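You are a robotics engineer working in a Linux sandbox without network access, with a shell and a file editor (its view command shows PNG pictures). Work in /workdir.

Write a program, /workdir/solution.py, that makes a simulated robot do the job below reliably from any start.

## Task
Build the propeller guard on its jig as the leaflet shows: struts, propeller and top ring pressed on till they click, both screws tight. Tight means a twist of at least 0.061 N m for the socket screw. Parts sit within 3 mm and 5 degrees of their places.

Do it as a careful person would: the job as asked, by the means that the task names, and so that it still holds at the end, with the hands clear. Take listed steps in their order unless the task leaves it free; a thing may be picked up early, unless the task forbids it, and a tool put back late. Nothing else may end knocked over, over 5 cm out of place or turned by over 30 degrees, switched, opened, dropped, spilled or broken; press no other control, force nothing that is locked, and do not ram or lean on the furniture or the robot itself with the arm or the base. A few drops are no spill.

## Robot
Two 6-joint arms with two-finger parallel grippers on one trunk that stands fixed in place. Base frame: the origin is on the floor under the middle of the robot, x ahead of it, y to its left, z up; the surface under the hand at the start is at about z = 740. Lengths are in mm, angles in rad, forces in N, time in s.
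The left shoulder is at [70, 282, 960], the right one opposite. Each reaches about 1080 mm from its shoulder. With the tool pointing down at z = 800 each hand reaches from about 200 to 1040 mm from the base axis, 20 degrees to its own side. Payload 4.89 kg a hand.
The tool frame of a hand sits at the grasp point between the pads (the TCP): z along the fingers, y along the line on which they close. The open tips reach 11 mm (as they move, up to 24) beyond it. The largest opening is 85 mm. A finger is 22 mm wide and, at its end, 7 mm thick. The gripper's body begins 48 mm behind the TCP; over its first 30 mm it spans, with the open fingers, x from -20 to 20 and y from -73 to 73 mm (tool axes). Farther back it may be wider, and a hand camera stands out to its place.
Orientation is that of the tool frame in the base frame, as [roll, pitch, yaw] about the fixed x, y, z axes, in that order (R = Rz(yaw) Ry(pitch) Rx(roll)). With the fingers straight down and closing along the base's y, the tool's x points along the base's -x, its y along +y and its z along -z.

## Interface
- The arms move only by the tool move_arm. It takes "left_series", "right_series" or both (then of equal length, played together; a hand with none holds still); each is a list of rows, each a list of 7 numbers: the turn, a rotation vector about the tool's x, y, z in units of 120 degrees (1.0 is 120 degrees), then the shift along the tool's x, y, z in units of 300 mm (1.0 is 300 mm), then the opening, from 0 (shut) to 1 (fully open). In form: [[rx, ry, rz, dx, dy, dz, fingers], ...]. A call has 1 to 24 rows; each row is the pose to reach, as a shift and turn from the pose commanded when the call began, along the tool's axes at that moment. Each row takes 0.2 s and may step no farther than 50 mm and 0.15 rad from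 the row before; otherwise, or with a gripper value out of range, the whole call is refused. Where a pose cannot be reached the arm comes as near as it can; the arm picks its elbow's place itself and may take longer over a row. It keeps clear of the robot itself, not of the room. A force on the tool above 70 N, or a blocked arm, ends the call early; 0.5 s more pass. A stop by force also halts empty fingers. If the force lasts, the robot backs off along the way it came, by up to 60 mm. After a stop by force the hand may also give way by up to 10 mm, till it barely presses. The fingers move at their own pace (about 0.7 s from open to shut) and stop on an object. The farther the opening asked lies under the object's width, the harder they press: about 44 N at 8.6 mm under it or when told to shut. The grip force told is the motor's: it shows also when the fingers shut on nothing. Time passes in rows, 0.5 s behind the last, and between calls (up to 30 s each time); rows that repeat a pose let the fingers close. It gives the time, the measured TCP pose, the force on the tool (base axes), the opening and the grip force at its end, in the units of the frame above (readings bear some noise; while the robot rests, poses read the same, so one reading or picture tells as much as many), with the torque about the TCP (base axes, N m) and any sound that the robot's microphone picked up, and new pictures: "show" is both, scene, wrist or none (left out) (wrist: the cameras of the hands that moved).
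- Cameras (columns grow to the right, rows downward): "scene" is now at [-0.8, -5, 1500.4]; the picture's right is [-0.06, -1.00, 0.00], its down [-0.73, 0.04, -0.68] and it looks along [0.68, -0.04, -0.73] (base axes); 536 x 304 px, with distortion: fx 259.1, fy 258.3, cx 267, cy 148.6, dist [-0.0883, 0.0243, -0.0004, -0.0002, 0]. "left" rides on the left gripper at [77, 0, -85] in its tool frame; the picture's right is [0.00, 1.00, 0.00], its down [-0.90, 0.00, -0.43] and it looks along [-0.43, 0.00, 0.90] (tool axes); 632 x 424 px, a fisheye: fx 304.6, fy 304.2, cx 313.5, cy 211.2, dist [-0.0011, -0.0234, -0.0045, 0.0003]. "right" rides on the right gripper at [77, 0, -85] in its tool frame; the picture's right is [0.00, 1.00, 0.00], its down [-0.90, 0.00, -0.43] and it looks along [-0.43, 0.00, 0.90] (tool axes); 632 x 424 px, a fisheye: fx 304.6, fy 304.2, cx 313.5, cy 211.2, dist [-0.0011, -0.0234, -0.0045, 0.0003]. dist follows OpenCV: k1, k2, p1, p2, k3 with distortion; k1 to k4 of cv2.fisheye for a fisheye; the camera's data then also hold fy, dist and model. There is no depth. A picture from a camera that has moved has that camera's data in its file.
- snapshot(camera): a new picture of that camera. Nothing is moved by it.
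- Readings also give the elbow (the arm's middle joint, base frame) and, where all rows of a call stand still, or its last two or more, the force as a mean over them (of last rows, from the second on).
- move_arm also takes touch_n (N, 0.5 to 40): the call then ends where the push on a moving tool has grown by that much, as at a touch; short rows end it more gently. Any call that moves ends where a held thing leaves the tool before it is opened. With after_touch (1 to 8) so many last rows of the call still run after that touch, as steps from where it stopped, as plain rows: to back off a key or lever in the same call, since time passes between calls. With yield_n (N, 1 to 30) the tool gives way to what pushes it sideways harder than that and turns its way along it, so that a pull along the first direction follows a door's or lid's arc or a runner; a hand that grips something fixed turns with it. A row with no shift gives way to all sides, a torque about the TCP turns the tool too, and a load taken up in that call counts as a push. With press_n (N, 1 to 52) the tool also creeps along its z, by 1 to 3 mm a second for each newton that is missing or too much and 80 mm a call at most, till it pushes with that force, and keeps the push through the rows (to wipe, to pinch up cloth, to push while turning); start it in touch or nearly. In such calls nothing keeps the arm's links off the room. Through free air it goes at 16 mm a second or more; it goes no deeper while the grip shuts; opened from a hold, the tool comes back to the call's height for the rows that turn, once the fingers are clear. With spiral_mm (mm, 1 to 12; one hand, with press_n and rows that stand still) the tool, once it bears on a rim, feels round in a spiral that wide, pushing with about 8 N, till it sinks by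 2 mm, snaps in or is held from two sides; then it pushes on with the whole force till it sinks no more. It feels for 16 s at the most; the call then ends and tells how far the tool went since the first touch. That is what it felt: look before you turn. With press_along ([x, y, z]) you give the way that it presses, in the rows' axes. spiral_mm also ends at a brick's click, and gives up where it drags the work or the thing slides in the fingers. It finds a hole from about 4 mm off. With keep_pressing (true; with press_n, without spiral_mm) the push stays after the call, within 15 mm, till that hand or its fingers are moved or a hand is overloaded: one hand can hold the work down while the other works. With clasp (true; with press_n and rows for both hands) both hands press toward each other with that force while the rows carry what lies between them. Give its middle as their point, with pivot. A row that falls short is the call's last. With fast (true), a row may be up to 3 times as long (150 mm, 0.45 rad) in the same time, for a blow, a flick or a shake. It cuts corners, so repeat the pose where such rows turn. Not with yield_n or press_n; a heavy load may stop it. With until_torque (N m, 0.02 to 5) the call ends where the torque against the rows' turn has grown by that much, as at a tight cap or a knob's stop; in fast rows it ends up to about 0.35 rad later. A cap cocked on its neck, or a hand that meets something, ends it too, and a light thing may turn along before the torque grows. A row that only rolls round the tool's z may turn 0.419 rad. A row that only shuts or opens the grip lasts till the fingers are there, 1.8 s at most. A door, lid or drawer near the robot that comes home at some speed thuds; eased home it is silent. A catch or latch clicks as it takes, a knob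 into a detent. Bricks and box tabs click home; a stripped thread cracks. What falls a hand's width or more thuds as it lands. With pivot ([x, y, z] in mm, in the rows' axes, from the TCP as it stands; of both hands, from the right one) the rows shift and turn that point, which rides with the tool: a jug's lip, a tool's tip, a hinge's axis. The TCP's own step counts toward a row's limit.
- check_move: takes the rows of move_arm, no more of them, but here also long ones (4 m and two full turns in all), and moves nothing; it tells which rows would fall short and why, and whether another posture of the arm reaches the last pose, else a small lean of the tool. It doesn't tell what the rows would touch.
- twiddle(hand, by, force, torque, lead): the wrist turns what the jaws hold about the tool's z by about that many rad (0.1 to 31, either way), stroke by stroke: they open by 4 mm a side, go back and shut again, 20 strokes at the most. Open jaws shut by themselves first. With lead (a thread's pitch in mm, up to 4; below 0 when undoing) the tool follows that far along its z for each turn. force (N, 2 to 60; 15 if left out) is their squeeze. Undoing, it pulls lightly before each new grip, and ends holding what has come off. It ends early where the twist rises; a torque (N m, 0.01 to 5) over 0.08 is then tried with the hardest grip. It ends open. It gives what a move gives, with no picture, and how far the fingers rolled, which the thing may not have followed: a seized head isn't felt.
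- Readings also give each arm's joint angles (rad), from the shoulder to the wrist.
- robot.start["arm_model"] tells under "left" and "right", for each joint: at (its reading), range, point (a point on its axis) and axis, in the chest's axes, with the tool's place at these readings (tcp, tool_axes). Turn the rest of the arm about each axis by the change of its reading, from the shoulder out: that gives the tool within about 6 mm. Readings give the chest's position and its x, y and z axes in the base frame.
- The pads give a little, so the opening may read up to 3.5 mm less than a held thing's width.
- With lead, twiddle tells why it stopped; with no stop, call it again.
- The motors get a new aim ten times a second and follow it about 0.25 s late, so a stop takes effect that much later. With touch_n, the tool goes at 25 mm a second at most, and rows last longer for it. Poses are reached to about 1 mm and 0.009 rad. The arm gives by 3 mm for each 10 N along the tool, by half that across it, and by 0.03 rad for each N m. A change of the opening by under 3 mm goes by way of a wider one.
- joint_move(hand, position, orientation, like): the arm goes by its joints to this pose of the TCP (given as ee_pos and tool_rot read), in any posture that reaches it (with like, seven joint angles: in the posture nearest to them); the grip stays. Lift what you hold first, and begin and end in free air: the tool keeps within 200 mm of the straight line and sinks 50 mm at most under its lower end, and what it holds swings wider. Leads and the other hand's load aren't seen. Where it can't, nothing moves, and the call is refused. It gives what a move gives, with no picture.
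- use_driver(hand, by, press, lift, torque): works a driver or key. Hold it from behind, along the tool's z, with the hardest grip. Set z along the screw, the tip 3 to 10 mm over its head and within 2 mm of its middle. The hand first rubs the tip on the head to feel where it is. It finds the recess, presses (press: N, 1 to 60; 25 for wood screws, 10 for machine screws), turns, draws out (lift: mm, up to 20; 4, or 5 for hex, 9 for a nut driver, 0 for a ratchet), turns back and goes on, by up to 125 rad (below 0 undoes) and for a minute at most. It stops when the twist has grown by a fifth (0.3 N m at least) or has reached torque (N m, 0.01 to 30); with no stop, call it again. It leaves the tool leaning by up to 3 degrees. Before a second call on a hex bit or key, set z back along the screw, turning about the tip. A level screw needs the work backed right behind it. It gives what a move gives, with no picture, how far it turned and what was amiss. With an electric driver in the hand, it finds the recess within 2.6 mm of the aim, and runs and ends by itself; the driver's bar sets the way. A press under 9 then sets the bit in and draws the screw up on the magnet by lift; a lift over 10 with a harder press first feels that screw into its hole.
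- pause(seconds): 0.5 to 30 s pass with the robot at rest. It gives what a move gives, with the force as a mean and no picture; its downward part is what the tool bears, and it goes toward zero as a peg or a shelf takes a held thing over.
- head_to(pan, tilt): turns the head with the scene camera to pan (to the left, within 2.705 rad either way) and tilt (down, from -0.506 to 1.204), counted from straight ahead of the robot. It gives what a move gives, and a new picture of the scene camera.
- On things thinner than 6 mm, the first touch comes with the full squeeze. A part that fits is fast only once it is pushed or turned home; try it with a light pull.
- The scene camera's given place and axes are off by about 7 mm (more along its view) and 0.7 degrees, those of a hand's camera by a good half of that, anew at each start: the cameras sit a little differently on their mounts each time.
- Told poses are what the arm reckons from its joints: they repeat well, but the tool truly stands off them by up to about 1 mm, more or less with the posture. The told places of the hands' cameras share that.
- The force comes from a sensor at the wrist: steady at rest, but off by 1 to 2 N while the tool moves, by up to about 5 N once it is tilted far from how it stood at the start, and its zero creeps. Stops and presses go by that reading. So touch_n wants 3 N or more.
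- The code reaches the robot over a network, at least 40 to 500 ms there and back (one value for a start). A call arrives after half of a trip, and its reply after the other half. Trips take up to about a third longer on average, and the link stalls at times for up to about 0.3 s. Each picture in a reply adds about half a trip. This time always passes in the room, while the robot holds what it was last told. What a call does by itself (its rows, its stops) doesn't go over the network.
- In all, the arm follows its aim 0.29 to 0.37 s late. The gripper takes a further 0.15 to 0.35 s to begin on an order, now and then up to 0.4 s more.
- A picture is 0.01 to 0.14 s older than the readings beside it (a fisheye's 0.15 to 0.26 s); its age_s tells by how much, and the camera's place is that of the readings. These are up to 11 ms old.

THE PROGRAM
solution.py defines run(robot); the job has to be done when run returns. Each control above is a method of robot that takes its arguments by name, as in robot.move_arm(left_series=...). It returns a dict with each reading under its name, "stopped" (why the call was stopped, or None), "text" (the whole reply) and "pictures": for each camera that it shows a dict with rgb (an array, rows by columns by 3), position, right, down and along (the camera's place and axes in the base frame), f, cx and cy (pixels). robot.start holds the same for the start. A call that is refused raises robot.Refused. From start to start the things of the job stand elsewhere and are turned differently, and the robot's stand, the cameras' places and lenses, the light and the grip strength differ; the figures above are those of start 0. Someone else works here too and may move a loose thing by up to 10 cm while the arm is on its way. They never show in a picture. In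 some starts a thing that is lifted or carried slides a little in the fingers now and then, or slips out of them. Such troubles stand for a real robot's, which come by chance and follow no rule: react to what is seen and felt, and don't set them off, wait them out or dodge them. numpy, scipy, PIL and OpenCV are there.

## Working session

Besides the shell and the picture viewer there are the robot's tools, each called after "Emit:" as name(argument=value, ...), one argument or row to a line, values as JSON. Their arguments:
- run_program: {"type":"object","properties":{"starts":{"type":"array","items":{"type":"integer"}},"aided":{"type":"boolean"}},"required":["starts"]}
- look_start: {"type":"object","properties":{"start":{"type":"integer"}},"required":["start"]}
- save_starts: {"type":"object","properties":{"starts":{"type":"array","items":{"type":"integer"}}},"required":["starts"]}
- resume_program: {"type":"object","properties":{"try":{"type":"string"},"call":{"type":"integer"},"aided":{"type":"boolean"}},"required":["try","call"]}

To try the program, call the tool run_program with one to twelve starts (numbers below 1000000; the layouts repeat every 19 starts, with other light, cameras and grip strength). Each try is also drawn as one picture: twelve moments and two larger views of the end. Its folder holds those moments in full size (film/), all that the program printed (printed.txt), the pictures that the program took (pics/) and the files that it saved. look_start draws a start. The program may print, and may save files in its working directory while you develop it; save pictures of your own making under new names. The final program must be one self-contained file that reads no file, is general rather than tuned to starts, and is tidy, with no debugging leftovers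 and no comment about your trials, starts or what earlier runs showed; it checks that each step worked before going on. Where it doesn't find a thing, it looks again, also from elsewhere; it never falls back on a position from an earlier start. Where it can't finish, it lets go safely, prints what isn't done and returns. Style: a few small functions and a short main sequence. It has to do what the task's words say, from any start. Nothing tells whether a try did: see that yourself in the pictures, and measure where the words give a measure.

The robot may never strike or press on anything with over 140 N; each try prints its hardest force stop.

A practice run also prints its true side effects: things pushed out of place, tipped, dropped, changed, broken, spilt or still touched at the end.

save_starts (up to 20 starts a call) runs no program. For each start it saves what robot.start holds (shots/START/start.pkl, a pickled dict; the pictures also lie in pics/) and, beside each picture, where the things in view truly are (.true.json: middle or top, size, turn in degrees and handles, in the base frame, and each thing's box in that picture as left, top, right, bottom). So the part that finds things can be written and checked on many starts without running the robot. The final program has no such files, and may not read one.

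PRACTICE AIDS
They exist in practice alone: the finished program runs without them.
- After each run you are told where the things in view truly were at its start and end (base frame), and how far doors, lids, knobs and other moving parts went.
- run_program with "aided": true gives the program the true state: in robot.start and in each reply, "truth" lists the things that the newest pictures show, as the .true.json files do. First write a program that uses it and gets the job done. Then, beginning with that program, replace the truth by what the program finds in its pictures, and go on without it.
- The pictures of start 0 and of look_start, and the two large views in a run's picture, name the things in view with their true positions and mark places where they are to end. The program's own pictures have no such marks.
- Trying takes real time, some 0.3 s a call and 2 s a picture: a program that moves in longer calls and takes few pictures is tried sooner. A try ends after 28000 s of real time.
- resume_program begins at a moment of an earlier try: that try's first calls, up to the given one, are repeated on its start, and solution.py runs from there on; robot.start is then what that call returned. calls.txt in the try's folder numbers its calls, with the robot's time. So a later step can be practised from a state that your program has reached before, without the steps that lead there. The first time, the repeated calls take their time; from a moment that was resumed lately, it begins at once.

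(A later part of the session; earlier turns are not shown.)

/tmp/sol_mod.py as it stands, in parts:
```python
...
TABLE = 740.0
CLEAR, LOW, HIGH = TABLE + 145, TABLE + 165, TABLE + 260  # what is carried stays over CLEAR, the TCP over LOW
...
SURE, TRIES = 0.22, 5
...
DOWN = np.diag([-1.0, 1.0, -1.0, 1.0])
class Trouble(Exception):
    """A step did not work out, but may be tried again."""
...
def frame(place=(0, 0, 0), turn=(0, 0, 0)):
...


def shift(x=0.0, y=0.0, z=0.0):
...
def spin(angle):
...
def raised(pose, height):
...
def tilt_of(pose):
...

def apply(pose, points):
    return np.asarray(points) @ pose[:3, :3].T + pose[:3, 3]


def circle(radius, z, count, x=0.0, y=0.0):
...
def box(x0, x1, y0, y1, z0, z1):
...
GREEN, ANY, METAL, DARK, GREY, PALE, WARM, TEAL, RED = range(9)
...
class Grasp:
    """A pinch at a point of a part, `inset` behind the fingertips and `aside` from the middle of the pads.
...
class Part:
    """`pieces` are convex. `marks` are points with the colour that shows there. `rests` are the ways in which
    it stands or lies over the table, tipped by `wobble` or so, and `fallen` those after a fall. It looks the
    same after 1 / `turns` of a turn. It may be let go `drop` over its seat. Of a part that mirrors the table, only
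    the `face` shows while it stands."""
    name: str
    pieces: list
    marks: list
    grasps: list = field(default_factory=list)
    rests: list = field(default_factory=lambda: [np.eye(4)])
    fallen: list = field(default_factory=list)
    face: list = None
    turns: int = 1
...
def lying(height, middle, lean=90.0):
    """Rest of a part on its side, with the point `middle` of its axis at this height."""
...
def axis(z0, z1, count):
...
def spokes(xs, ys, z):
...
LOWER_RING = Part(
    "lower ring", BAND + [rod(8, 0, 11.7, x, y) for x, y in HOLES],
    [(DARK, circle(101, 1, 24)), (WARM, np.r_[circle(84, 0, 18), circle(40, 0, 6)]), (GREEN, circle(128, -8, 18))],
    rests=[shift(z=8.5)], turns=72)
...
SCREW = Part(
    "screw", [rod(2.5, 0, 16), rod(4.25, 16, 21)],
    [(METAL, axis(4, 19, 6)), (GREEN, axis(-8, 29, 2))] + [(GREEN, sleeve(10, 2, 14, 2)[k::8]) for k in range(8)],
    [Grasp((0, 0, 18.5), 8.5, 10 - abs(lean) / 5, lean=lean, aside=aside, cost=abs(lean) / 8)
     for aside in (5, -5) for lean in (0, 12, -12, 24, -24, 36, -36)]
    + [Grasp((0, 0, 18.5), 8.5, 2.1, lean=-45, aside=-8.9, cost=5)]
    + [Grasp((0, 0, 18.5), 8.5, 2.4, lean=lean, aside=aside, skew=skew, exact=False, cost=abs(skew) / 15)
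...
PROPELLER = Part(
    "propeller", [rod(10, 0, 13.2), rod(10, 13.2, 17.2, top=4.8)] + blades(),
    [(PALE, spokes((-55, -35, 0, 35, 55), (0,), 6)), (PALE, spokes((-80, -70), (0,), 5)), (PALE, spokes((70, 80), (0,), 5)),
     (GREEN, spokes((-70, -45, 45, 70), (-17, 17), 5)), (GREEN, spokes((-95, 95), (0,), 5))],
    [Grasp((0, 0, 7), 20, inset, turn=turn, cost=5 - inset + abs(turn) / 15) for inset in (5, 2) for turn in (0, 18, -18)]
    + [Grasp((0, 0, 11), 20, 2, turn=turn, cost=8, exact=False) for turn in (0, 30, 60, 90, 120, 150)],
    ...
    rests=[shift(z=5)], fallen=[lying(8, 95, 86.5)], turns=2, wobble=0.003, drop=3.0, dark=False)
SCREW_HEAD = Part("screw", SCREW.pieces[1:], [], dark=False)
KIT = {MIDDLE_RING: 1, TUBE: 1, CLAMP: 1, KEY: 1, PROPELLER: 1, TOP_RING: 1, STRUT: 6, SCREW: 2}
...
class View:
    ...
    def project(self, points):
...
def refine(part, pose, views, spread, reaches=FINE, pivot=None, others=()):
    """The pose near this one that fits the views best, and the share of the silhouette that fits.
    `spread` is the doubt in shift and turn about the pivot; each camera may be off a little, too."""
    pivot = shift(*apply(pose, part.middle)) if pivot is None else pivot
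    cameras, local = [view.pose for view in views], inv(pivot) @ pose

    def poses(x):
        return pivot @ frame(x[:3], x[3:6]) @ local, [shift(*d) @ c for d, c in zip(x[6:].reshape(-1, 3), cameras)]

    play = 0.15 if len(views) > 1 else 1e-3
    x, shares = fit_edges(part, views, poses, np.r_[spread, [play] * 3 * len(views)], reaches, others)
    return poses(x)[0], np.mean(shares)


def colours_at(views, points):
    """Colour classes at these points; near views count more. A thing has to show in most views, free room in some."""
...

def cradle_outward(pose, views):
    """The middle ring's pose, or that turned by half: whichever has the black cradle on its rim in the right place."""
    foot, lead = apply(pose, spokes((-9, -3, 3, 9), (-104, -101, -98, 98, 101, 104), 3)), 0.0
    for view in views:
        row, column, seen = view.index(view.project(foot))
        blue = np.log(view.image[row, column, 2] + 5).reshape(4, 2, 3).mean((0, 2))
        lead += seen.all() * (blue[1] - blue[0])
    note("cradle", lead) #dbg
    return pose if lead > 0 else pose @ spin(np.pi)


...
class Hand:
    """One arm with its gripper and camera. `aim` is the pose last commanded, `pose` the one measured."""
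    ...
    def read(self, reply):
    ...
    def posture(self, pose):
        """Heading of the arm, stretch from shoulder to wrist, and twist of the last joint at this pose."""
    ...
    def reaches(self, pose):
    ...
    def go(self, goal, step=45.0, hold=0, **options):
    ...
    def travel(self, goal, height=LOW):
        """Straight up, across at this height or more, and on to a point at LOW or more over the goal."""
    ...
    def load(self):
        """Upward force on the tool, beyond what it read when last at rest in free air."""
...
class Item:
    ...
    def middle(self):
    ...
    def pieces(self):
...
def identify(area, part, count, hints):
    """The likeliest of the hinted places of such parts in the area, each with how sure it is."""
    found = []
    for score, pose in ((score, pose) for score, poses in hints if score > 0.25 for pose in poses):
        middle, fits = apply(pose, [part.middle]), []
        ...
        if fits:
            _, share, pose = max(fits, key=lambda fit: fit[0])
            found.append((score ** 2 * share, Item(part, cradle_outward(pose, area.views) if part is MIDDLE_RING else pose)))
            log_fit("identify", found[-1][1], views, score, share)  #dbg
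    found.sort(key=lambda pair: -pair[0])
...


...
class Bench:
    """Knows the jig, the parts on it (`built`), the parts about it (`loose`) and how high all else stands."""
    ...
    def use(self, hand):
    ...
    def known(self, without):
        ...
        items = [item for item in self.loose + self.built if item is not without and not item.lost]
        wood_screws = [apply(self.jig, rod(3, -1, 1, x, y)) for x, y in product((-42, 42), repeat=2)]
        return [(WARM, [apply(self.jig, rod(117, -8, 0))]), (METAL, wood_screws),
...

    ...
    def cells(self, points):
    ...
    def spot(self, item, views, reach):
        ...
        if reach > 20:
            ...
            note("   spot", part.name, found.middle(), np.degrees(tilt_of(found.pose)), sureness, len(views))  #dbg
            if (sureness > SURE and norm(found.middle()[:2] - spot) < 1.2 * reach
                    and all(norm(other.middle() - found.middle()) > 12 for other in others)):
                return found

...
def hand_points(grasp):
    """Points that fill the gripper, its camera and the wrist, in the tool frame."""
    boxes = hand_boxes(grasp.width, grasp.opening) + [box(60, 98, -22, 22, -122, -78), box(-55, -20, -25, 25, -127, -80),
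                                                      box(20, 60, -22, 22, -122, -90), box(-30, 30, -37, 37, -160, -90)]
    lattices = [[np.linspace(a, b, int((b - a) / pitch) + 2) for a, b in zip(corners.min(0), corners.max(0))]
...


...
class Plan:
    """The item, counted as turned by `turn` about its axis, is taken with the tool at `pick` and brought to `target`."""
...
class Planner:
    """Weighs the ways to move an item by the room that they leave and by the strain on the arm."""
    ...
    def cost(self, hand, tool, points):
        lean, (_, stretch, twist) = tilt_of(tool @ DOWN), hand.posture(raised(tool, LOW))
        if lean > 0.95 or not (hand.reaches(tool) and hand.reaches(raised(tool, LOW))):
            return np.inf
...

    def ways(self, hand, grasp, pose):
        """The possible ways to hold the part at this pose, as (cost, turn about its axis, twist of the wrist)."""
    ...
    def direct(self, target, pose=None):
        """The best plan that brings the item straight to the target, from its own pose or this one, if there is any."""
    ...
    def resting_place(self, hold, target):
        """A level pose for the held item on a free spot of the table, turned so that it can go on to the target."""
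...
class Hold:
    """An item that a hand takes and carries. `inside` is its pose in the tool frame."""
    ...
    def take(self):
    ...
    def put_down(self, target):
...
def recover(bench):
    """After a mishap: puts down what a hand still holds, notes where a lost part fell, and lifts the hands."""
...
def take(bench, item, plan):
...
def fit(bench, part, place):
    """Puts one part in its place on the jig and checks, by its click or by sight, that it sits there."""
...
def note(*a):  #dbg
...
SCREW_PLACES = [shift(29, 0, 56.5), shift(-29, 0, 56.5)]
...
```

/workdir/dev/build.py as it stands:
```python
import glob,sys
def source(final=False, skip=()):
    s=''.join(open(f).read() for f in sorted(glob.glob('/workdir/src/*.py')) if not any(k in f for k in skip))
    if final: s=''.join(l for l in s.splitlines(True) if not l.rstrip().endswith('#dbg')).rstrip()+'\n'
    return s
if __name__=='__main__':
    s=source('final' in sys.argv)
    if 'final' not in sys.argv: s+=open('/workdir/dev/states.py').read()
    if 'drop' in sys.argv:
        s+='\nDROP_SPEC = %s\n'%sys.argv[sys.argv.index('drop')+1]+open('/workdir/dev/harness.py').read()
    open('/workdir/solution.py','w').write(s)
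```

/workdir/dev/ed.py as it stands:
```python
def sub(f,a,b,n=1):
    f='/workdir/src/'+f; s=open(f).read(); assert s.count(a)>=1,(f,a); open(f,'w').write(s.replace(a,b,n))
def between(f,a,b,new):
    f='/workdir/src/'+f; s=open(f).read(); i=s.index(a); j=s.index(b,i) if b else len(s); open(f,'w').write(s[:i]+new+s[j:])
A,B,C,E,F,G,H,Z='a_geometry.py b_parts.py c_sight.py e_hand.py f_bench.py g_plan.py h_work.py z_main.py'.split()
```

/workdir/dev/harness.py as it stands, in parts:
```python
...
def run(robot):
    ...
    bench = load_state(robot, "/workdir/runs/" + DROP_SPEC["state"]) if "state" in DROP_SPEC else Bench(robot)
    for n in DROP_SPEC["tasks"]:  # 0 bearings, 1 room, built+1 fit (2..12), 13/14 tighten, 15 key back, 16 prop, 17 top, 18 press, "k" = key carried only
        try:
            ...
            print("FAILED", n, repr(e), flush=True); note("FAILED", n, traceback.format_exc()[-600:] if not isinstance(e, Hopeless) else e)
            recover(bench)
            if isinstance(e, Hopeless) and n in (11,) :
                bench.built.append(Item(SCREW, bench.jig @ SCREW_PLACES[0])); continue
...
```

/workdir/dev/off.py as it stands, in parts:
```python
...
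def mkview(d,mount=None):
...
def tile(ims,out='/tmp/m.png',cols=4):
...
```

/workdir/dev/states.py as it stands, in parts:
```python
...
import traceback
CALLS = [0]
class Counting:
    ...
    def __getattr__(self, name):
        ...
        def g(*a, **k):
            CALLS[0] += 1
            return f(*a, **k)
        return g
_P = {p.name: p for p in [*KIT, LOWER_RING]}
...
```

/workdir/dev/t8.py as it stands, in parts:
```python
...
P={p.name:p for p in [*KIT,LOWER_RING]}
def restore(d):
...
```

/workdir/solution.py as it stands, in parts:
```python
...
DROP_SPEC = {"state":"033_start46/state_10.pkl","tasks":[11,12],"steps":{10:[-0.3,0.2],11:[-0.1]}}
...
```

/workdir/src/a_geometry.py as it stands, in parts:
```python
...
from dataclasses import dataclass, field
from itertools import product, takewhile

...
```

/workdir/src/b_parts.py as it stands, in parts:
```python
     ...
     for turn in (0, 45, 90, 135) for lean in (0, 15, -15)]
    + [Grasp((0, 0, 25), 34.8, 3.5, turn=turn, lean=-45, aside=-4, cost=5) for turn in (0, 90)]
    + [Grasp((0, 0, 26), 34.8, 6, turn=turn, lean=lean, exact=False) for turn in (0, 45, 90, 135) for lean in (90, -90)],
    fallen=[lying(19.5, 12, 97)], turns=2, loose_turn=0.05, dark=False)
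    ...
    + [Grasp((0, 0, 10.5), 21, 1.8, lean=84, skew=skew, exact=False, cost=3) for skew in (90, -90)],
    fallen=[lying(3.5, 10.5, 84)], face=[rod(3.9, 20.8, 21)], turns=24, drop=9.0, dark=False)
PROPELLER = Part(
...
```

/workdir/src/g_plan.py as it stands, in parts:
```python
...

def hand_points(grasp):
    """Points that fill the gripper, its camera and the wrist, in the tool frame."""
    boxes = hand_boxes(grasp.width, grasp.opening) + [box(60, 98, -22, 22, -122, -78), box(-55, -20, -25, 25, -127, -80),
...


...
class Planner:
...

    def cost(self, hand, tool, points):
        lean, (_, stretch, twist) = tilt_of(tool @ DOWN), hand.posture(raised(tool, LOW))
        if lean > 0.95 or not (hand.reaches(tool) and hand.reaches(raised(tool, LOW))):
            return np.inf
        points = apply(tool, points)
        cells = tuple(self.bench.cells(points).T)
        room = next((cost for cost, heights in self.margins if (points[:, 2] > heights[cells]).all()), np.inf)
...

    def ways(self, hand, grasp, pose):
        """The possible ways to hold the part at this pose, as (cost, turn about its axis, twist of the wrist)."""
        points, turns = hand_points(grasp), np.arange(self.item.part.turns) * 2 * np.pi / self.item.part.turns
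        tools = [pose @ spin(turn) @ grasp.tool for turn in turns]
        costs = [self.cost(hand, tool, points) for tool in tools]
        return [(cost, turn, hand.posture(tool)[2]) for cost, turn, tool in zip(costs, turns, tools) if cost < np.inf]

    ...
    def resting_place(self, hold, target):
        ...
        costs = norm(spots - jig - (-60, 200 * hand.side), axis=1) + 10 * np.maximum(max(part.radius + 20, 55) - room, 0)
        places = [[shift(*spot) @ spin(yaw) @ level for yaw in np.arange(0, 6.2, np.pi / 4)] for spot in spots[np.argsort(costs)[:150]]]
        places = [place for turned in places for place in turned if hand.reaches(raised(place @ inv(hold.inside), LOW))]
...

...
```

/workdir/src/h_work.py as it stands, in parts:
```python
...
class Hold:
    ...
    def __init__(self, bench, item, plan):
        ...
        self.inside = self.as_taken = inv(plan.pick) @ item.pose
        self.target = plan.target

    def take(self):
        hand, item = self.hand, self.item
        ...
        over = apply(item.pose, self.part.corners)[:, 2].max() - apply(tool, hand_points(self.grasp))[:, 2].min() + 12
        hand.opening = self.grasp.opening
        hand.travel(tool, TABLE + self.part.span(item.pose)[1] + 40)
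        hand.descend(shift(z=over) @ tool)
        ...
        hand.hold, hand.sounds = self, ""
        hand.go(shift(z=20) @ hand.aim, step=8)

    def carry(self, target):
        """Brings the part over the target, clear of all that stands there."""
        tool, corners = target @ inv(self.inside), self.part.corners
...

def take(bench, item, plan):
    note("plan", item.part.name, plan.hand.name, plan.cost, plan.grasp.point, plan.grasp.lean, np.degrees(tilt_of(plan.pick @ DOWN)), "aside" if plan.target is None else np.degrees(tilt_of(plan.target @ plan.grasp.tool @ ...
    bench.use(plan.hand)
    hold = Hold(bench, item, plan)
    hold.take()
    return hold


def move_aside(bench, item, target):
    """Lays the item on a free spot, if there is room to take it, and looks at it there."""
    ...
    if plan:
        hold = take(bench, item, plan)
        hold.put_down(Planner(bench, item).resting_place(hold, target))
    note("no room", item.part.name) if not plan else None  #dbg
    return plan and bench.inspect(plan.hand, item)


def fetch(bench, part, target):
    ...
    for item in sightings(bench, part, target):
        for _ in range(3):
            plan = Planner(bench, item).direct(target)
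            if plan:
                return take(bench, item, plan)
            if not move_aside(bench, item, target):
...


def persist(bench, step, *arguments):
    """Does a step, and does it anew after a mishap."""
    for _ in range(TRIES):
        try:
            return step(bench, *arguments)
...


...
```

View /tmp/m.png

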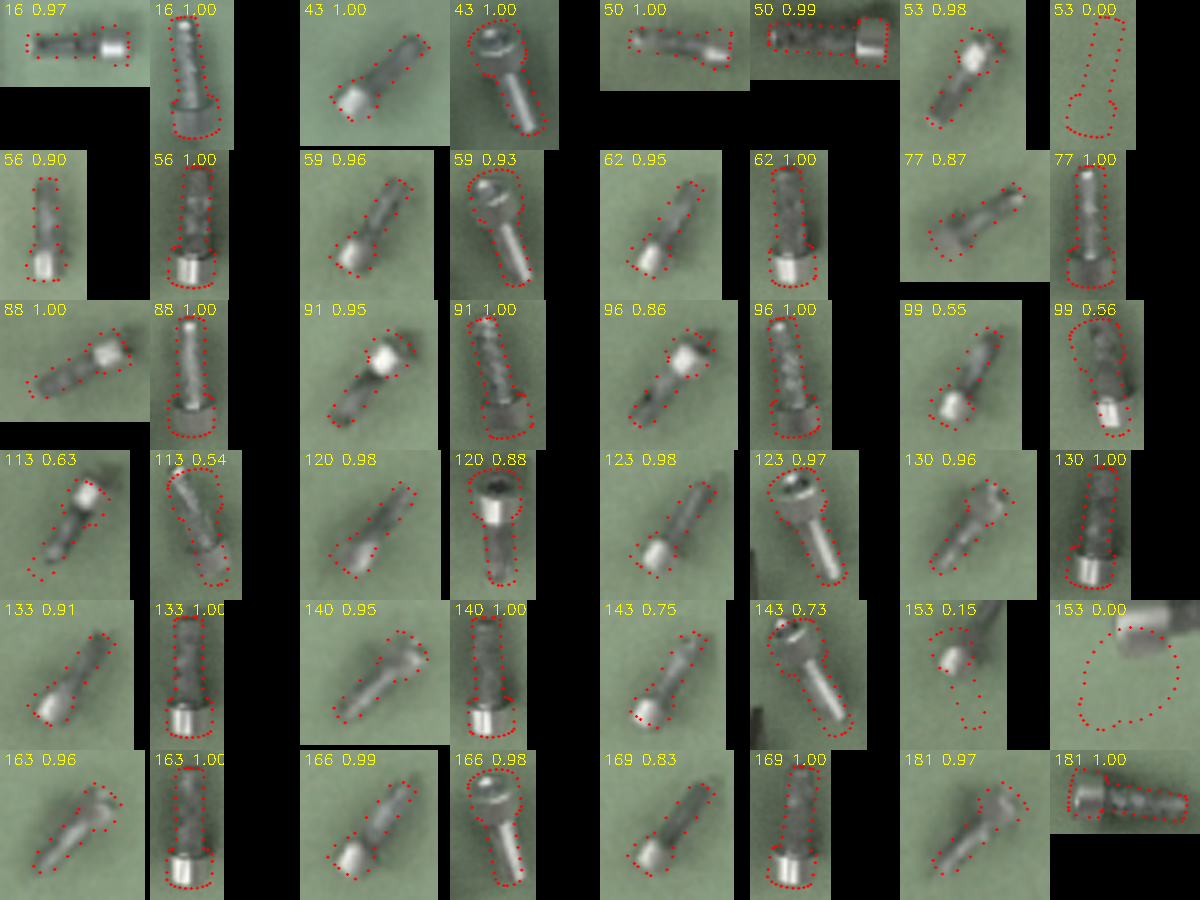

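```bash
cd /workdir/dev; cat > /tmp/x.py <<'E'
from ed import *
sub(B,'''Of a part that mirrors the table, only
    the `face` shows while it stands."""''','''Of a part that mirrors the table, only
    the `face` has an outline while it stands."""''')
sub(B,'''SCREW_HEAD = ''','''SCREW_BLOB = [(1, spokes((-0.8, 0.8), (1.5, 4, 7, 10, 13), 1)), (1, spokes((-2.5, 0, 2.5), (17, 18.5, 20), 2)),
              (0, spokes((-3.5, 3.5), (1, 4, 7, 10, 13), 0)),
              (0, np.r_[spokes((-1, 1), (-1.8,), 0), spokes((-3, 0, 3), (22.8,), 0), spokes((-5.5, 5.5), (18.5,), 0)])]
SCREW_HEAD = ''')
sub(C,'''    pivot = shift(*apply(pose, part.middle)) if pivot is None else pivot
''','''    if part is SCREW and tilt_of(pose) > 1:
        return match_screw(pose, views)
    pivot = shift(*apply(pose, part.middle)) if pivot is None else pivot
''')
sub(C,'''def cradle_outward(''','''def match_screw(pose, views):
    """A lying screw shows only as a blob of metal: finds the place and heading at which its shape fits that best."""
    pose = rolled_level(pose)
    for step, span in ((2.0, np.pi), (0.7, 0.3), (0.3, 0.15)):
        pivot = shift(*apply(pose, SCREW.middle))
        changes = np.array(list(product(np.arange(-4, 5) * step, np.arange(-4, 5) * step, np.linspace(-span, span, 21))))
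        turns, score = Rotation.from_euler("z", changes[:, 2:]).as_matrix(), 1.0
        for metal, points in SCREW_BLOB:
            points = apply(inv(pivot) @ pose, points[:, [0, 2, 1]])
            spots = points @ turns.swapaxes(1, 2) + (pivot[:3, 3] + changes * (1, 1, 0))[:, None]
            seen = colours_at(views, spots.reshape(-1, 3))[:, METAL].reshape(len(changes), -1).mean(1)
            score = score * (seen if metal else 1 - seen)
        x, y, yaw = changes[score.argmax()] if step > 1 else changes[score >= 0.97 * score.max()].mean(0)
        pose = pivot @ shift(x, y) @ spin(yaw) @ inv(pivot) @ pose
    return pose, score.max()


def cradle_outward(''')
sub(A,'''def apply(pose, points):''','''def rolled_level(pose):
    """The pose, turned about its own z till its x is level."""
    return pose @ spin(np.arctan2(-pose[2, 0], pose[2, 1]))


def apply(pose, points):''')
sub(F,'''            _, share, pose = max(fits, key=lambda fit: fit[0])
''','''            _, share, pose = max(fits, key=lambda fit: fit[0])
            pose = rolled_level(pose) if part.turns > 20 and tilt_of(pose) > 0.5 else pose
''')
sub(F,'for x, y in product((-42, 42), repeat=2)]','for x, y, _ in apply(spin(-np.pi / 4), circle(60, 0, 3))]')
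sub(F,'''            if (sureness > SURE and norm(found.middle()[:2] - spot) < 1.2 * reach
''','''            corners = apply(inv(self.jig) @ found.pose, part.corners)
            sunk = ((norm(corners[:, :2], axis=1) < 110) & (corners[:, 2] < -4)).any()
            if (sureness > SURE and not sunk and norm(found.middle()[:2] - spot) < 1.2 * reach
''')
sub(B,'Grasp((0, 0, 18.5), 8.5, 2.1, lean=-45, aside=-8.9, cost=5)','Grasp((0, 0, 18.5), 8.5, 3, lean=-27, aside=-9, cost=5)')
sub(G,'lean > 0.95','lean > 1.05')
sub(G,'''box(-30, 30, -37, 37, -160, -90)]''','''box(-30, 30, -37, 37, -160, -90),
                                                      box(-40, 40, -40, 40, -290, -160)]''')
s=open('states.py').read()
s=s.replace('''            CALLS[0] += 1
''','''            CALLS[0] += 1
            if CALLS[0] > CALLS[1]: raise SystemError("call cap")
''').replace('CALLS = [0]','CALLS = [0, 1100]')
open('states.py','w').write(s)
s=open('harness.py').read()
s=s.replace('''    for n in DROP_SPEC["tasks"]:''','''    CALLS[1] = CALLS[0] + DROP_SPEC.get("cap", 200)
    for n in DROP_SPEC["tasks"]:''').replace('''            recover(bench)
            if isinstance''','''            if isinstance(e, SystemError): return
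            recover(bench)
            if isinstance''')
open('harness.py','w').write(s)
E
python - < /tmp/x.py; python t8.py 034_start46 7 14 19 21 41 48 53 69 73 77 82 84 86
cat > /tmp/x.py <<'E'
from t8 import *
S.note=lambda *a:None; S.log_bench=lambda *a:None; S.log_fit=lambda *a:None
run='034_start46'
for d in load(f'/workdir/runs/{run}/bench.pkl'):
    k=d['views'][-1]+1
    if k not in (16,59): continue
    b,item=restore(d); item.pose=rolled_level(item.pose); P=Planner(b,item); g=[g for g in SCREW.grasps if g.lean==-27][0]
    for h in b.hands:
      for pl in SCREW_PLACES: print(h.name,np.array(P.ways(h,g,item.pose)),np.array(P.ways(h,g,shift(z=8)@b.jig@pl)).T[:2])
E
python - < /tmp/x.py
```

```text
== 7 screw [ 694. -319.  884.] 130
   spot screw [ 661.32 -354.92  743.64] 84.0 0.85 4
   true ([662.0, -355.0, 743.0], 82) t 3.3
   aside (np.float64(1.0), (0, 0, 18.5), -84)
== 14 screw [788.  43. 896.] 130
   spot screw [756.41 142.45 743.63] 84.0 0.72 4
   true ([756.0, 142.0, 743.0], 83) t 4.6
   aside (np.float64(5.1), (0, 0, 10.5), 84)
== 19 screw [ 613. -179.  743.] 20
   spot screw [ 612.85 -180.22  743.65] 84.0 0.57 2
   true ([613.0, -180.0, 743.0], 82) t 0.6
   aside (np.float64(1.0), (0, 0, 18.5), -84)
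== 21 screw [ 613. -179.  743.] 130
   spot screw [ 612.72 -179.75  743.65] 84.0 0.92 4
   true ([613.0, -180.0, 743.0], 82) t 3.7
   aside (np.float64(1.0), (0, 0, 18.5), -84)
== 41 screw [763.   0. 759.] 130
   spot screw [885.11 105.02 743.65] 84.0 0.16 4
   spot screw [661.86   1.17 866.67] 51.69 0.14 4
   spot screw [ 871.77 -137.84  772.98] 70.6 0.11 4
== 48 screw [648. -27. 752.] 130
   spot screw [784.24  69.46 809.91] 32.38 0.26 4
   spot screw [693.01  90.03 758.49] 0.03 0.12 4
   spot screw [654.22  43.83 750.52] 0.01 0.07 4
== 53 screw [693. 220. 743.] 20
   spot screw [691.63 220.39 743.65] 84.0 0.57 2
   true ([692.0, 220.0, 743.0], 83) t 0.7
   aside (np.float64(1.1), (0, 0, 18.5), 84)
== 69 screw [703. -17. 752.] 130
   spot screw [ 728.15 -105.73  750.47] 0.03 0.24 4
   spot screw [661.77  47.62 750.49] 0.03 0.23 4
   spot screw [654.23  25.87 750.5 ] 0.02 0.1 4
== 73 screw [780.  59. 758.] 130
   spot screw [679.93 -15.43 793.53] 42.6 0.3 4
   true ([752.0, 219.0, 743.0], 82) t 5.7
   aside None
== 77 screw [689. 220. 744.] 130
   spot screw [729.07 298.78 743.65] 84.0 0.88 4
   true ([729.0, 298.0, 743.0], 82) t 5.1
   aside (np.float64(1.1), (0, 0, 18.5), -84)
== 82 screw [674. -21. 785.] 130
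   spot screw [709.3  -98.35 758.53] 0.03 0.19 4
   spot screw [656.19  53.52 758.52] 0.02 0.16 4
   spot screw [668.65  70.42 750.49] 0.01 0.12 4
== 84 screw [752. 220. 744.] 20
   spot screw [752.07 219.88 743.65] 84.0 0.55 2
   true ([752.0, 219.0, 743.0], 82) t 0.9
   aside (np.float64(1.1), (0, 0, 18.5), 84)
== 86 screw [752. 220. 744.] 130
   spot screw [752.29 219.56 743.64] 84.0 0.95 4
   true ([752.0, 219.0, 743.0], 82) t 4.8
   aside (np.float64(1.1), (0, 0, 18.5), 84)
left [] []
left [] [[2.42 6.44 6.46 6.41 6.41]
 [0.   0.26 0.52 5.76 6.02]]
right [[ 2.99  4.71 -0.38]] []
right [[ 2.99  4.71 -0.38]] [[2.42 6.41 6.41 6.46 6.44]
 [0.   0.26 0.52 5.76 6.02]]
left [] []
left [] [[2.42 6.44 6.46 6.41 6.41]
 [0.   0.26 0.52 5.76 6.02]]
right [] []
right [] [[2.42 6.41 6.41 6.46 6.44]
 [0.   0.26 0.52 5.76 6.02]]
```

View /tmp/m.png

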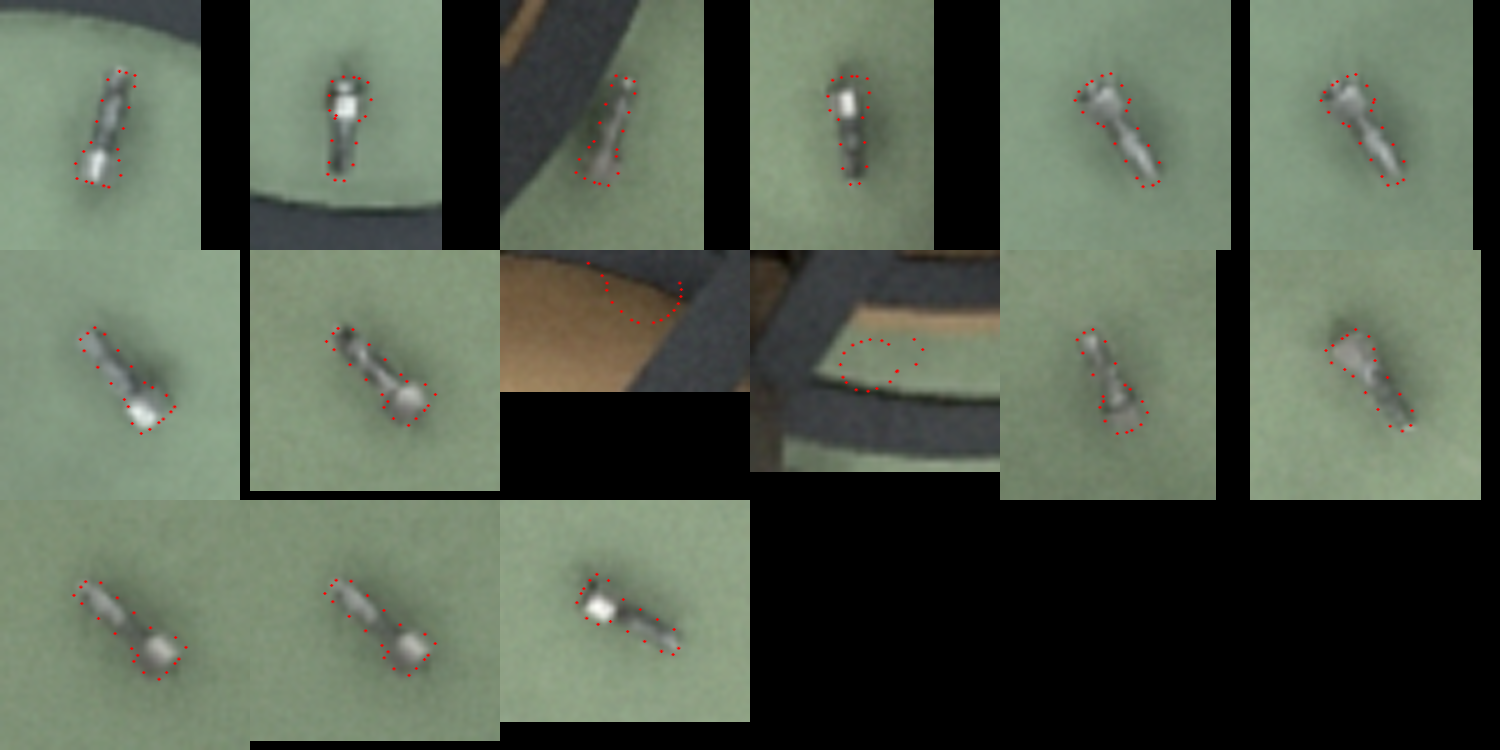

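```bash
cd /workdir/dev; cat > /tmp/x.py <<'E'
from ed import *
between(B,'''    + [Grasp((0, 0, 18.5), 8.5, 3, lean=-27''','''    fallen=[lying(3.5''','''    + [Grasp((0, 0, 18.5), 8.5, 2.4, lean=-42, aside=-8.8, exact=False)]
    + [Grasp((0, 0, 18.5), 8.5, 2.4, lean=lean, aside=aside, skew=skew, exact=False, cost=9 + abs(skew) / 15)
       for lean in (84, -84) for aside in (0, 7, -7) for skew in (0, 15, -15, 30, -30)]
    + [Grasp((0, 0, 10.5), 21, 1.8, lean=84, skew=skew, exact=False, cost=12) for skew in (90, -90)],
''')
sub(B,'''    + [Grasp((0, 0, 25), 34.8, 3.5, turn=turn, lean=-45, aside=-4, cost=5) for turn in (0, 90)]
    + [Grasp((0, 0, 26), 34.8, 6, turn=turn, lean=lean, exact=False) for turn in (0, 45, 90, 135) for lean in (90, -90)],''',
'''    + [Grasp((0, 0, 25), 34.8, 3.5, turn=turn, lean=-45, aside=-4, exact=False, cost=4) for turn in (0, 90)]
    + [Grasp((0, 0, 26), 34.8, 6, turn=turn, lean=lean, exact=False, cost=12)
       for turn in (0, 45, 90, 135) for lean in (90, -90)],''')
sub(G,'lean > 1.05','lean > 0.95')
between(G,'''        places = [[shift(*spot)''',None,'''        places = (shift(*spot) @ spin(yaw) @ level for spot in spots[np.argsort(costs)[:150]] for yaw in np.arange(8) * np.pi / 4)
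        points, choices = hand_points(hold.grasp), []
        for place in places:
            cost = self.cost(hand, shift(z=3) @ place @ inv(hold.inside), points)
            if cost < np.inf:
                onward = target is not None and self.direct(target, place) or self.aside(place)
                choices.append((cost + 0.1 * len(choices) + (onward.cost + 9 * (onward.target is None) if onward else 99), place))
            if len(choices) == 16:
                break
        if not choices:
            raise Trouble(f"there is no free place for the {part.name}")
        return min(choices, key=lambda choice: choice[0])[1]

    def aside(self, pose=None):
        """The best plan that merely moves the item to a free place, where it can be taken anew."""
        part, pose = self.item.part, self.item.pose if pose is None else pose
        if part is PROPELLER:  # its round hub can be taken from straight above even where it lies aslant
            pivot = shift(*apply(pose, part.middle))
            pose = pivot @ frame(turn=np.cross(pose[:3, 2], (0, 0, 1))) @ inv(pivot) @ pose
        plans = [Plan(cost + grasp.cost + hand.parked, hand, grasp, turn, pose @ spin(turn) @ grasp.tool)
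                 for hand, grasp in product(self.bench.hands, part.grasps) for cost, turn, _ in self.ways(hand, grasp, pose)]
        return min(plans, key=lambda plan: plan.cost, default=None)
''')
sub(G,'''        points, turns = hand_points(grasp), np.arange(self.item.part.turns) * 2 * np.pi / self.item.part.turns
        tools = [pose @ spin(turn) @ grasp.tool for turn in turns]
''','''        points, turns = hand_points(grasp), np.arange(self.item.part.turns) * 2 * np.pi / self.item.part.turns
        tools = [pose @ spin(turn) @ grasp.tool for turn in turns]
''')
sub(G,'def hand_points(grasp):','@cache\ndef hand_points(grasp):')
sub(A,'from itertools','from functools import cache\nfrom itertools')
sub(G,'''        lean, (_, stretch, twist) = tilt_of(tool @ DOWN), hand.posture(raised(tool, LOW))
        if lean > 0.95 or not (hand.reaches(tool) and hand.reaches(raised(tool, LOW))):
            return np.inf
        points = apply(tool, points)
''','''        lean = tilt_of(tool @ DOWN)
        if lean > 0.95 or not (hand.reaches(tool) and hand.reaches(raised(tool, LOW))):
            return np.inf
        points, (_, stretch, twist) = apply(tool, hand_points(grasp)), hand.posture(raised(tool, LOW))
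''')
sub(G,'def cost(self, hand, tool, points):','def cost(self, hand, grasp, tool):')
sub(G,'points, turns = hand_points(grasp), np.arange','turns = np.arange')
sub(G,'[self.cost(hand, tool, points) for','[self.cost(hand, grasp, tool) for')
sub(G,'        points, choices = hand_points(hold.grasp), []\n','        choices = []\n')
sub(G,'self.cost(hand, shift(z=3) @ place @ inv(hold.inside), points)','self.cost(hand, hold.grasp, shift(z=3) @ place @ inv(hold.inside))')
sub(H,'''        for _ in range(3):
            plan = Planner(bench, item).direct''','''        for _ in range(TRIES):
            plan = Planner(bench, item).direct''')
E
python - < /tmp/x.py
cat > /tmp/x.py <<'E'
from t8 import *
S.note=lambda *a:None; S.log_bench=lambda *a:None; S.log_fit=lambda *a:None
run='034_start46'
for d in load(f'/workdir/runs/{run}/bench.pkl'):
    k=d['views'][-1]+1
    if k not in (16,59,50): continue
    b,item=restore(d); item.pose=rolled_level(item.pose); T=b.jig@SCREW_PLACES[0]
    for _ in range(3):
        t=time.time(); P=Planner(b,item); p=P.direct(T) or P.aside(); print(k,item.middle(),p and (p.hand.name,round(p.cost,1),p.grasp.lean,p.grasp.skew,p.target is not None))
        if not p or p.target is not None: break
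        h=Hold(b,item,p); item.pose=P.resting_place(h,T); print('  t',time.time()-t)
E
python - < /tmp/x.py;  python build.py drop '{"state":"033_start46/state_10.pkl","tasks":[11],"steps":{10:[-0.3,0.2]},"cap":230}'
```

```text
16 [ 661.01 -355.07  743.62] ('right', np.float64(3.2), -42, 0.0, False)
  t 7.230527877807617
16 [ 612.84 -179.61  750.5 ] ('left', np.float64(3.5), 0, 0.0, True)
50 [755.47 142.13 743.62] ('left', np.float64(14.1), 84, 90, False)
  t 3.2975704669952393
50 [692.84 220.39 743.65] ('left', np.float64(3.2), -42, 0.0, False)
  t 6.3898632526397705
50 [692.84 220.39 750.5 ] ('left', np.float64(3.5), 0, 0.0, True)
59 [753.67 220.27 743.8 ] ('left', np.float64(10.1), -84, 0, False)
  t 3.122459888458252
59 [752.84 220.39 743.65] ('left', np.float64(3.2), -42, 0.0, False)
  t 5.247675657272339
59 [752.84 220.39 750.5 ] ('left', np.float64(3.5), 0, 0.0, True)
```

```bash
cd /workdir/dev; cat > /tmp/x.py <<'E'
from ed import *
between(H,'def take(bench, item, plan):','def move_aside','')
sub(H,'''        self.target = plan.target
''','''        self.target = plan.target
        note("plan", item.part.name, plan.hand.name, plan.cost, plan.grasp.point, plan.grasp.lean, np.degrees(tilt_of(plan.pick @ DOWN)), "aside" if plan.target is None else np.degrees(tilt_of(plan.target @ plan.grasp.tool @ DOWN)))  #dbg
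''')
sub(H,'''        hand.opening = self.grasp.opening
        hand.travel(tool, TABLE''','''        self.bench.use(hand)
        hand.opening = self.grasp.opening
        hand.travel(tool, TABLE''')
sub(H,'''        hand.go(shift(z=20) @ hand.aim, step=8)

    def carry''','''        hand.go(shift(z=20) @ hand.aim, step=8)
        return self

    def carry''')
sub(H,'''        hold = take(bench, item, plan)
        hold.put_down(Planner(bench, item).resting_place(hold, target))
''','''        hold = Hold(bench, item, plan)
        place = Planner(bench, item).resting_place(hold, target)
        hold.take().put_down(place)
''')
sub(H,'return take(bench, item, plan)','return Hold(bench, item, plan).take()')
E
python - < /tmp/x.py; python build.py drop '{"state":"033_start46/state_10.pkl","tasks":[11],"steps":{10:[-0.3,0.2]},"cap":230}'
```

```text
(no output)
```

Emit:
resume_program(
  try="033_start46",
  call=290,
  aided=true,
)

```text
start 46: the program ran to its end; ended at 896 s after 76 calls; force stops 0; side effects: none; picture: runs/035_start46/film.png
truly, at the start (base frame, mm): spoked middle ring middle [784.0, 368.0, 751.0], turned 104.0 degrees; carbon arm tube middle [662.0, -170.0, 750.0], turned -176.0 degrees; motor clamp middle [549.0, -265.0, 761.0], turned -8.0 degrees; guard strut middle [593.0, 408.0, 802.0], turned -90.0 degrees; guard strut middle [593.0, 363.0, 802.0], turned -90.0 degrees; guard strut middle [593.0, 318.0, 802.0], turned -90.0 degrees; guard strut middle [593.0, 273.0, 802.0], turned -90.0 degrees; guard strut middle [593.0, 228.0, 802.0], turned -90.0 degrees; guard strut middle [593.0, 183.0, 802.0], turned -90.0 degrees; socket screw middle [770.0, 209.0, 750.0], turned 164.0 degrees; socket screw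 middle [771.0, -157.0, 750.0], turned -108.0 degrees; white propeller middle [804.0, -334.0, 749.0], turned -41.0 degrees; top guard ring middle [723.0, -313.0, 747.0], turned -90.0 degrees; red hex key middle [885.0, -172.0, 797.0], turned -90.0 degrees; lower guard ring middle [763.0, 0.0, 754.0], turned -90.0 degrees
truly, at the end (base frame, mm): spoked middle ring middle [763.0, 1.0, 802.0], turned -90.0 degrees; carbon arm tube middle [764.0, -65.0, 805.0], turned -90.0 degrees; motor clamp middle [763.0, 1.0, 827.0], turned 90.0 degrees; guard strut middle [713.0, 88.0, 807.0], turned -115.0 degrees; guard strut middle [814.0, 88.0, 807.0], turned -118.0 degrees; guard strut middle [662.0, 0.0, 807.0], turned -128.0 degrees; guard strut middle [864.0, 1.0, 807.0], turned -113.0 degrees; guard strut middle [713.0, -87.0, 807.0], turned -109.0 degrees; guard strut middle [814.0, -87.0, 807.0], turned -117.0 degrees; socket screw middle [792.0, 1.0, 815.0], turned 147.0 degrees; socket screw middle [783.0, -122.0, 743.0], turned 137.0 degrees; white propeller middle [804.0, -334.0, 749.0], turned -41.0 degrees; top guard ring middle [723.0, -313.0, 747.0], turned -90.0 degrees; lower guard ring middle [763.0, 1.0, 754.0], turned -90.0 degrees; red hex key middle [885.0, -172.0, 797.0], turned -90.0 degrees; leaflet middle [1073.0, 22.0, 873.0], turned -85.0 degrees
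Trying again: dropped on purpose
Trying again: dropped on purpose
```

```bash
cd /workdir; cut -c1-150 $(ls -d runs/* | tail -1)/notes.txt | head -70
```

```text
[0] STATE 10 290
[2]    spot screw [ 693.94 -319.61  750.45] 0.03 0.9 2
[2] plan screw right 2.53 (0, 0, 18.5) 0 0.03 0.0
[3] take screw [ 693.9 -319.2  750.4] 0.88 [ 0.    0.45 -0.01]
[3] grip screw 8.2 [0.9 0.  0. ] [-0.29 -0.18  0.03]
[3] DROP 10 screw -0.3 [ -64.54 -320.89  158.2 ]
[3] TROUBLE dropped on purpose
[7]    spot screw [ 694.   -319.72  750.46] 0.02 0.91 4
[7] plan screw right 2.52 (0, 0, 18.5) 0 0.02 0.0
[8] take screw [ 693.4 -319.2  750.4] 0.96 [-0.57  0.5  -0.04]
[8] grip screw 8.2 [ 0.8  0.2 -0.3] [0.03 0.09 0.08]
[8] DROP 10 screw 0.2 [ -15.54 -160.29  168.6 ]
[8] TROUBLE dropped on purpose
[12]    spot screw [ 776.37 -125.4   750.51] 0.02 0.2 4
[12]    spot screw [ 724.91 -110.14  750.5 ] 0.01 0.18 4
[12]    spot screw [664.21 -54.55 750.5 ] 0.03 0.11 4
[12] inspect failed screw [ 742.31 -158.92  895.12]
[14]    spot screw [770.08 209.34 750.53] 0.03 0.67 2
[14] plan screw left 2.52 (0, 0, 18.5) 0 0.03 0.0
[15] take screw [769.7 209.8 750.5] 1.0 [-0.38  0.44 -0.02]
[15] grip screw 8.2 [ 0.1 -0.2  0.3] [-0.3   0.08  0.43]
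[16] anchor middle ring [763.6   1.5 798.7] 0.84 [0.72 1.15 0.22] [ 0.15 -0.45  3.51]
[16] touch screw True 5.0 [-0.1  0.1  0.8] 
[18] shows screw [792.4   1.3 815.4] 0.72 [ 0.59  0.95 -0.13] [-0.06 -0.28 -0.02]
```

```bash
cd /workdir/dev; cat > /tmp/x.py <<'E'
from data import *
ims=[]; L=load('/workdir/runs/035_start46/log.pkl')
for k in (8,9,10,11):
    v=mkview(L[k]); x,y=v.project(np.array([[783,-122,743.]]))[0].astype(int); sl=np.s_[max(y-40,0):y+40,max(x-40,0):x+40]
    ims+=[cv2.resize(i,(280,280),interpolation=cv2.INTER_CUBIC) for i in (v.d['rgb'][sl],(255*v.colours[sl][...,[METAL,GREEN,WARM]]).astype(np.uint8))]
tile(ims,cols=4)
print([t for t in L[9]['truth'] if 'screw' in t['name']])
E
python - < /tmp/x.py
```

```text
[{'name': 'socket screw', 'centre': [770.0, 209.0, 750.0], 'size': [8.0, 8.0, 21.0], 'yaw': 164.0, 'tilt': 0, 'foot_top_z': [740.0, 761.0]}, {'name': 'socket screw', 'centre': [783.0, -122.0, 743.0], 'size': [8.0, 8.0, 21.0], 'yaw': 137.0, 'tilt': 83, 'foot_top_z': [737.0, 750.0]}]
```

View /tmp/m.png

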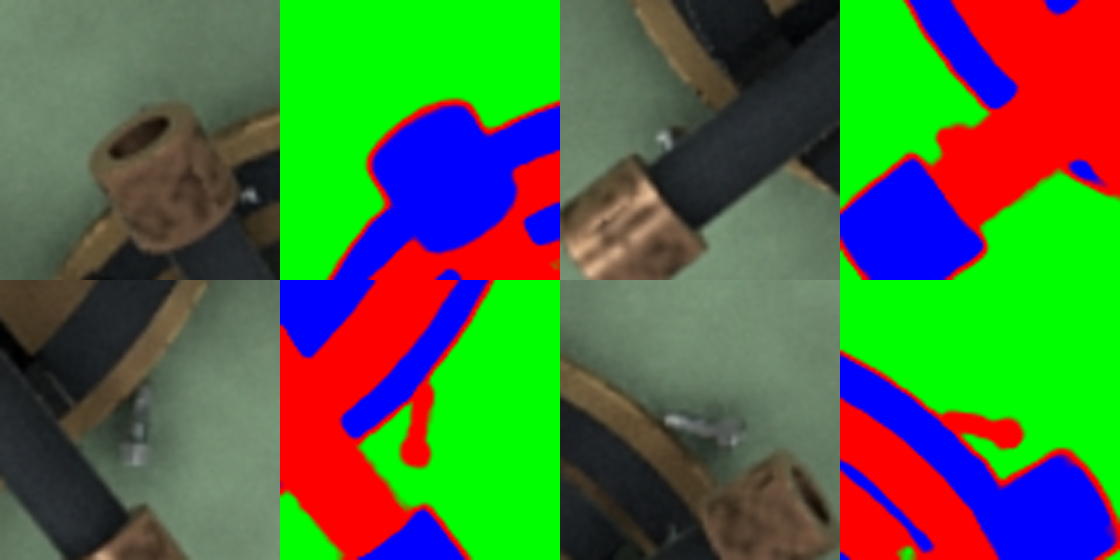

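```bash
cd /workdir/dev; cat > t21.py <<'E'
"""how often a fallen part can be grasped: python t21.py part state..."""
from data import *
import sol_mod as S, os, pickle
os.chdir('/tmp'); S.note=lambda *a:None
P={p.name:p for p in [*KIT,LOWER_RING]}
def state(path):
    d=pickle.load(open('/workdir/runs/'+path,'rb')); b=Bench.__new__(Bench); b.hands=[]
    for n in ('left','right'):
        h=Hand.__new__(Hand); h.name=n; h.side=1 if n=='left' else -1; h.shoulder=np.array([60.,420*h.side,960]); h.parked=False; b.hands.append(h)
    b.jig,b.holder,b.heights,b.table,b.grid=d['jig'],d['holder'],d['heights'],d['table'],d['grid'].astype(float)
    b.loose=[Item(P[n],p,l,t) for n,p,l,t in d['loose']]; b.built=[Item(P[n],p,l,t) for n,p,l,t in d['built']]; return b
if __name__=='__main__':
  part=P[sys.argv[1]]; ims=[]
  for path in sys.argv[2:]:
    b=state(path); rng=np.random.default_rng(0); own=[i for i in b.loose if i.part is part]; b.loose.remove(own[0]); item=Item(part,own[0].pose)
    pl=Planner(b,item); low=b.heights.copy()
    for i in b.loose+b.built:
        for pc in i.pieces():
            if pc[:,2].min()<TABLE+14: cv2.fillConvexPoly(low,cv2.convexHull(b.cells(pc)[:,::-1].copy()),99)
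    im=cv2.cvtColor(np.uint8(np.clip(pl.skyline*1.5+40*(pl.skyline>0),0,255)),cv2.COLOR_GRAY2RGB); n=ok=0; t=time.time()
    while n<int(os.environ.get('N',100)):
        o=own[rng.integers(len(own))].middle()[:2]; xy=o+(b.jig[:2,3]-o)*rng.uniform(0,1)**1.5+rng.normal(0,45,2)
        pose=shift(*xy,TABLE)@spin(rng.uniform(0,6.3))@part.fallen[0]
        ax=apply(pose,axis(0,part.corners[:,2].max(),12)); h=low[tuple(b.cells(ax).T)]
        if h.max()>9 or 0<h.min()<8 or (h.min()==0 and h.max()>0): continue
        if h.min()>8: pose=shift(z=8)@pose
        p=pl.aside(pose); n+=1; ok+=p is not None; c=b.cells(ax)[:,::-1]
        cv2.line(im,tuple(map(int,c[0])),tuple(map(int,c[-1])),(0,255,0) if p else (255,0,0)); cv2.circle(im,tuple(map(int,c[-1])),1,(255,255,0))
    print(path,ok/n,'t',(time.time()-t)/n); ims.append(cv2.resize(im[::-1,::-1][:,60:-60],None,fx=1.4,fy=1.4,interpolation=cv2.INTER_NEAREST))
  tile(ims,cols=2)
E
python t21.py screw 033_start46/state_10.pkl 033_start55/state_10.pkl; cp /tmp/m.png /tmp/m1.png; python t21.py strut 033_start46/state_2.pkl 033_start55/state_5.pkl; python -c "
import cv2,numpy as np; cv2.imwrite('/tmp/m.png',np.vstack([cv2.imread('/tmp/m1.png'),cv2.imread('/tmp/m.png')]))"
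```

```text
033_start46/state_10.pkl 0.62 t 0.15168100833892822
033_start55/state_10.pkl 0.44 t 0.14054519653320313
033_start46/state_2.pkl 0.89 t 0.0831767201423645
033_start55/state_5.pkl 0.92 t 0.09152650594711303
```

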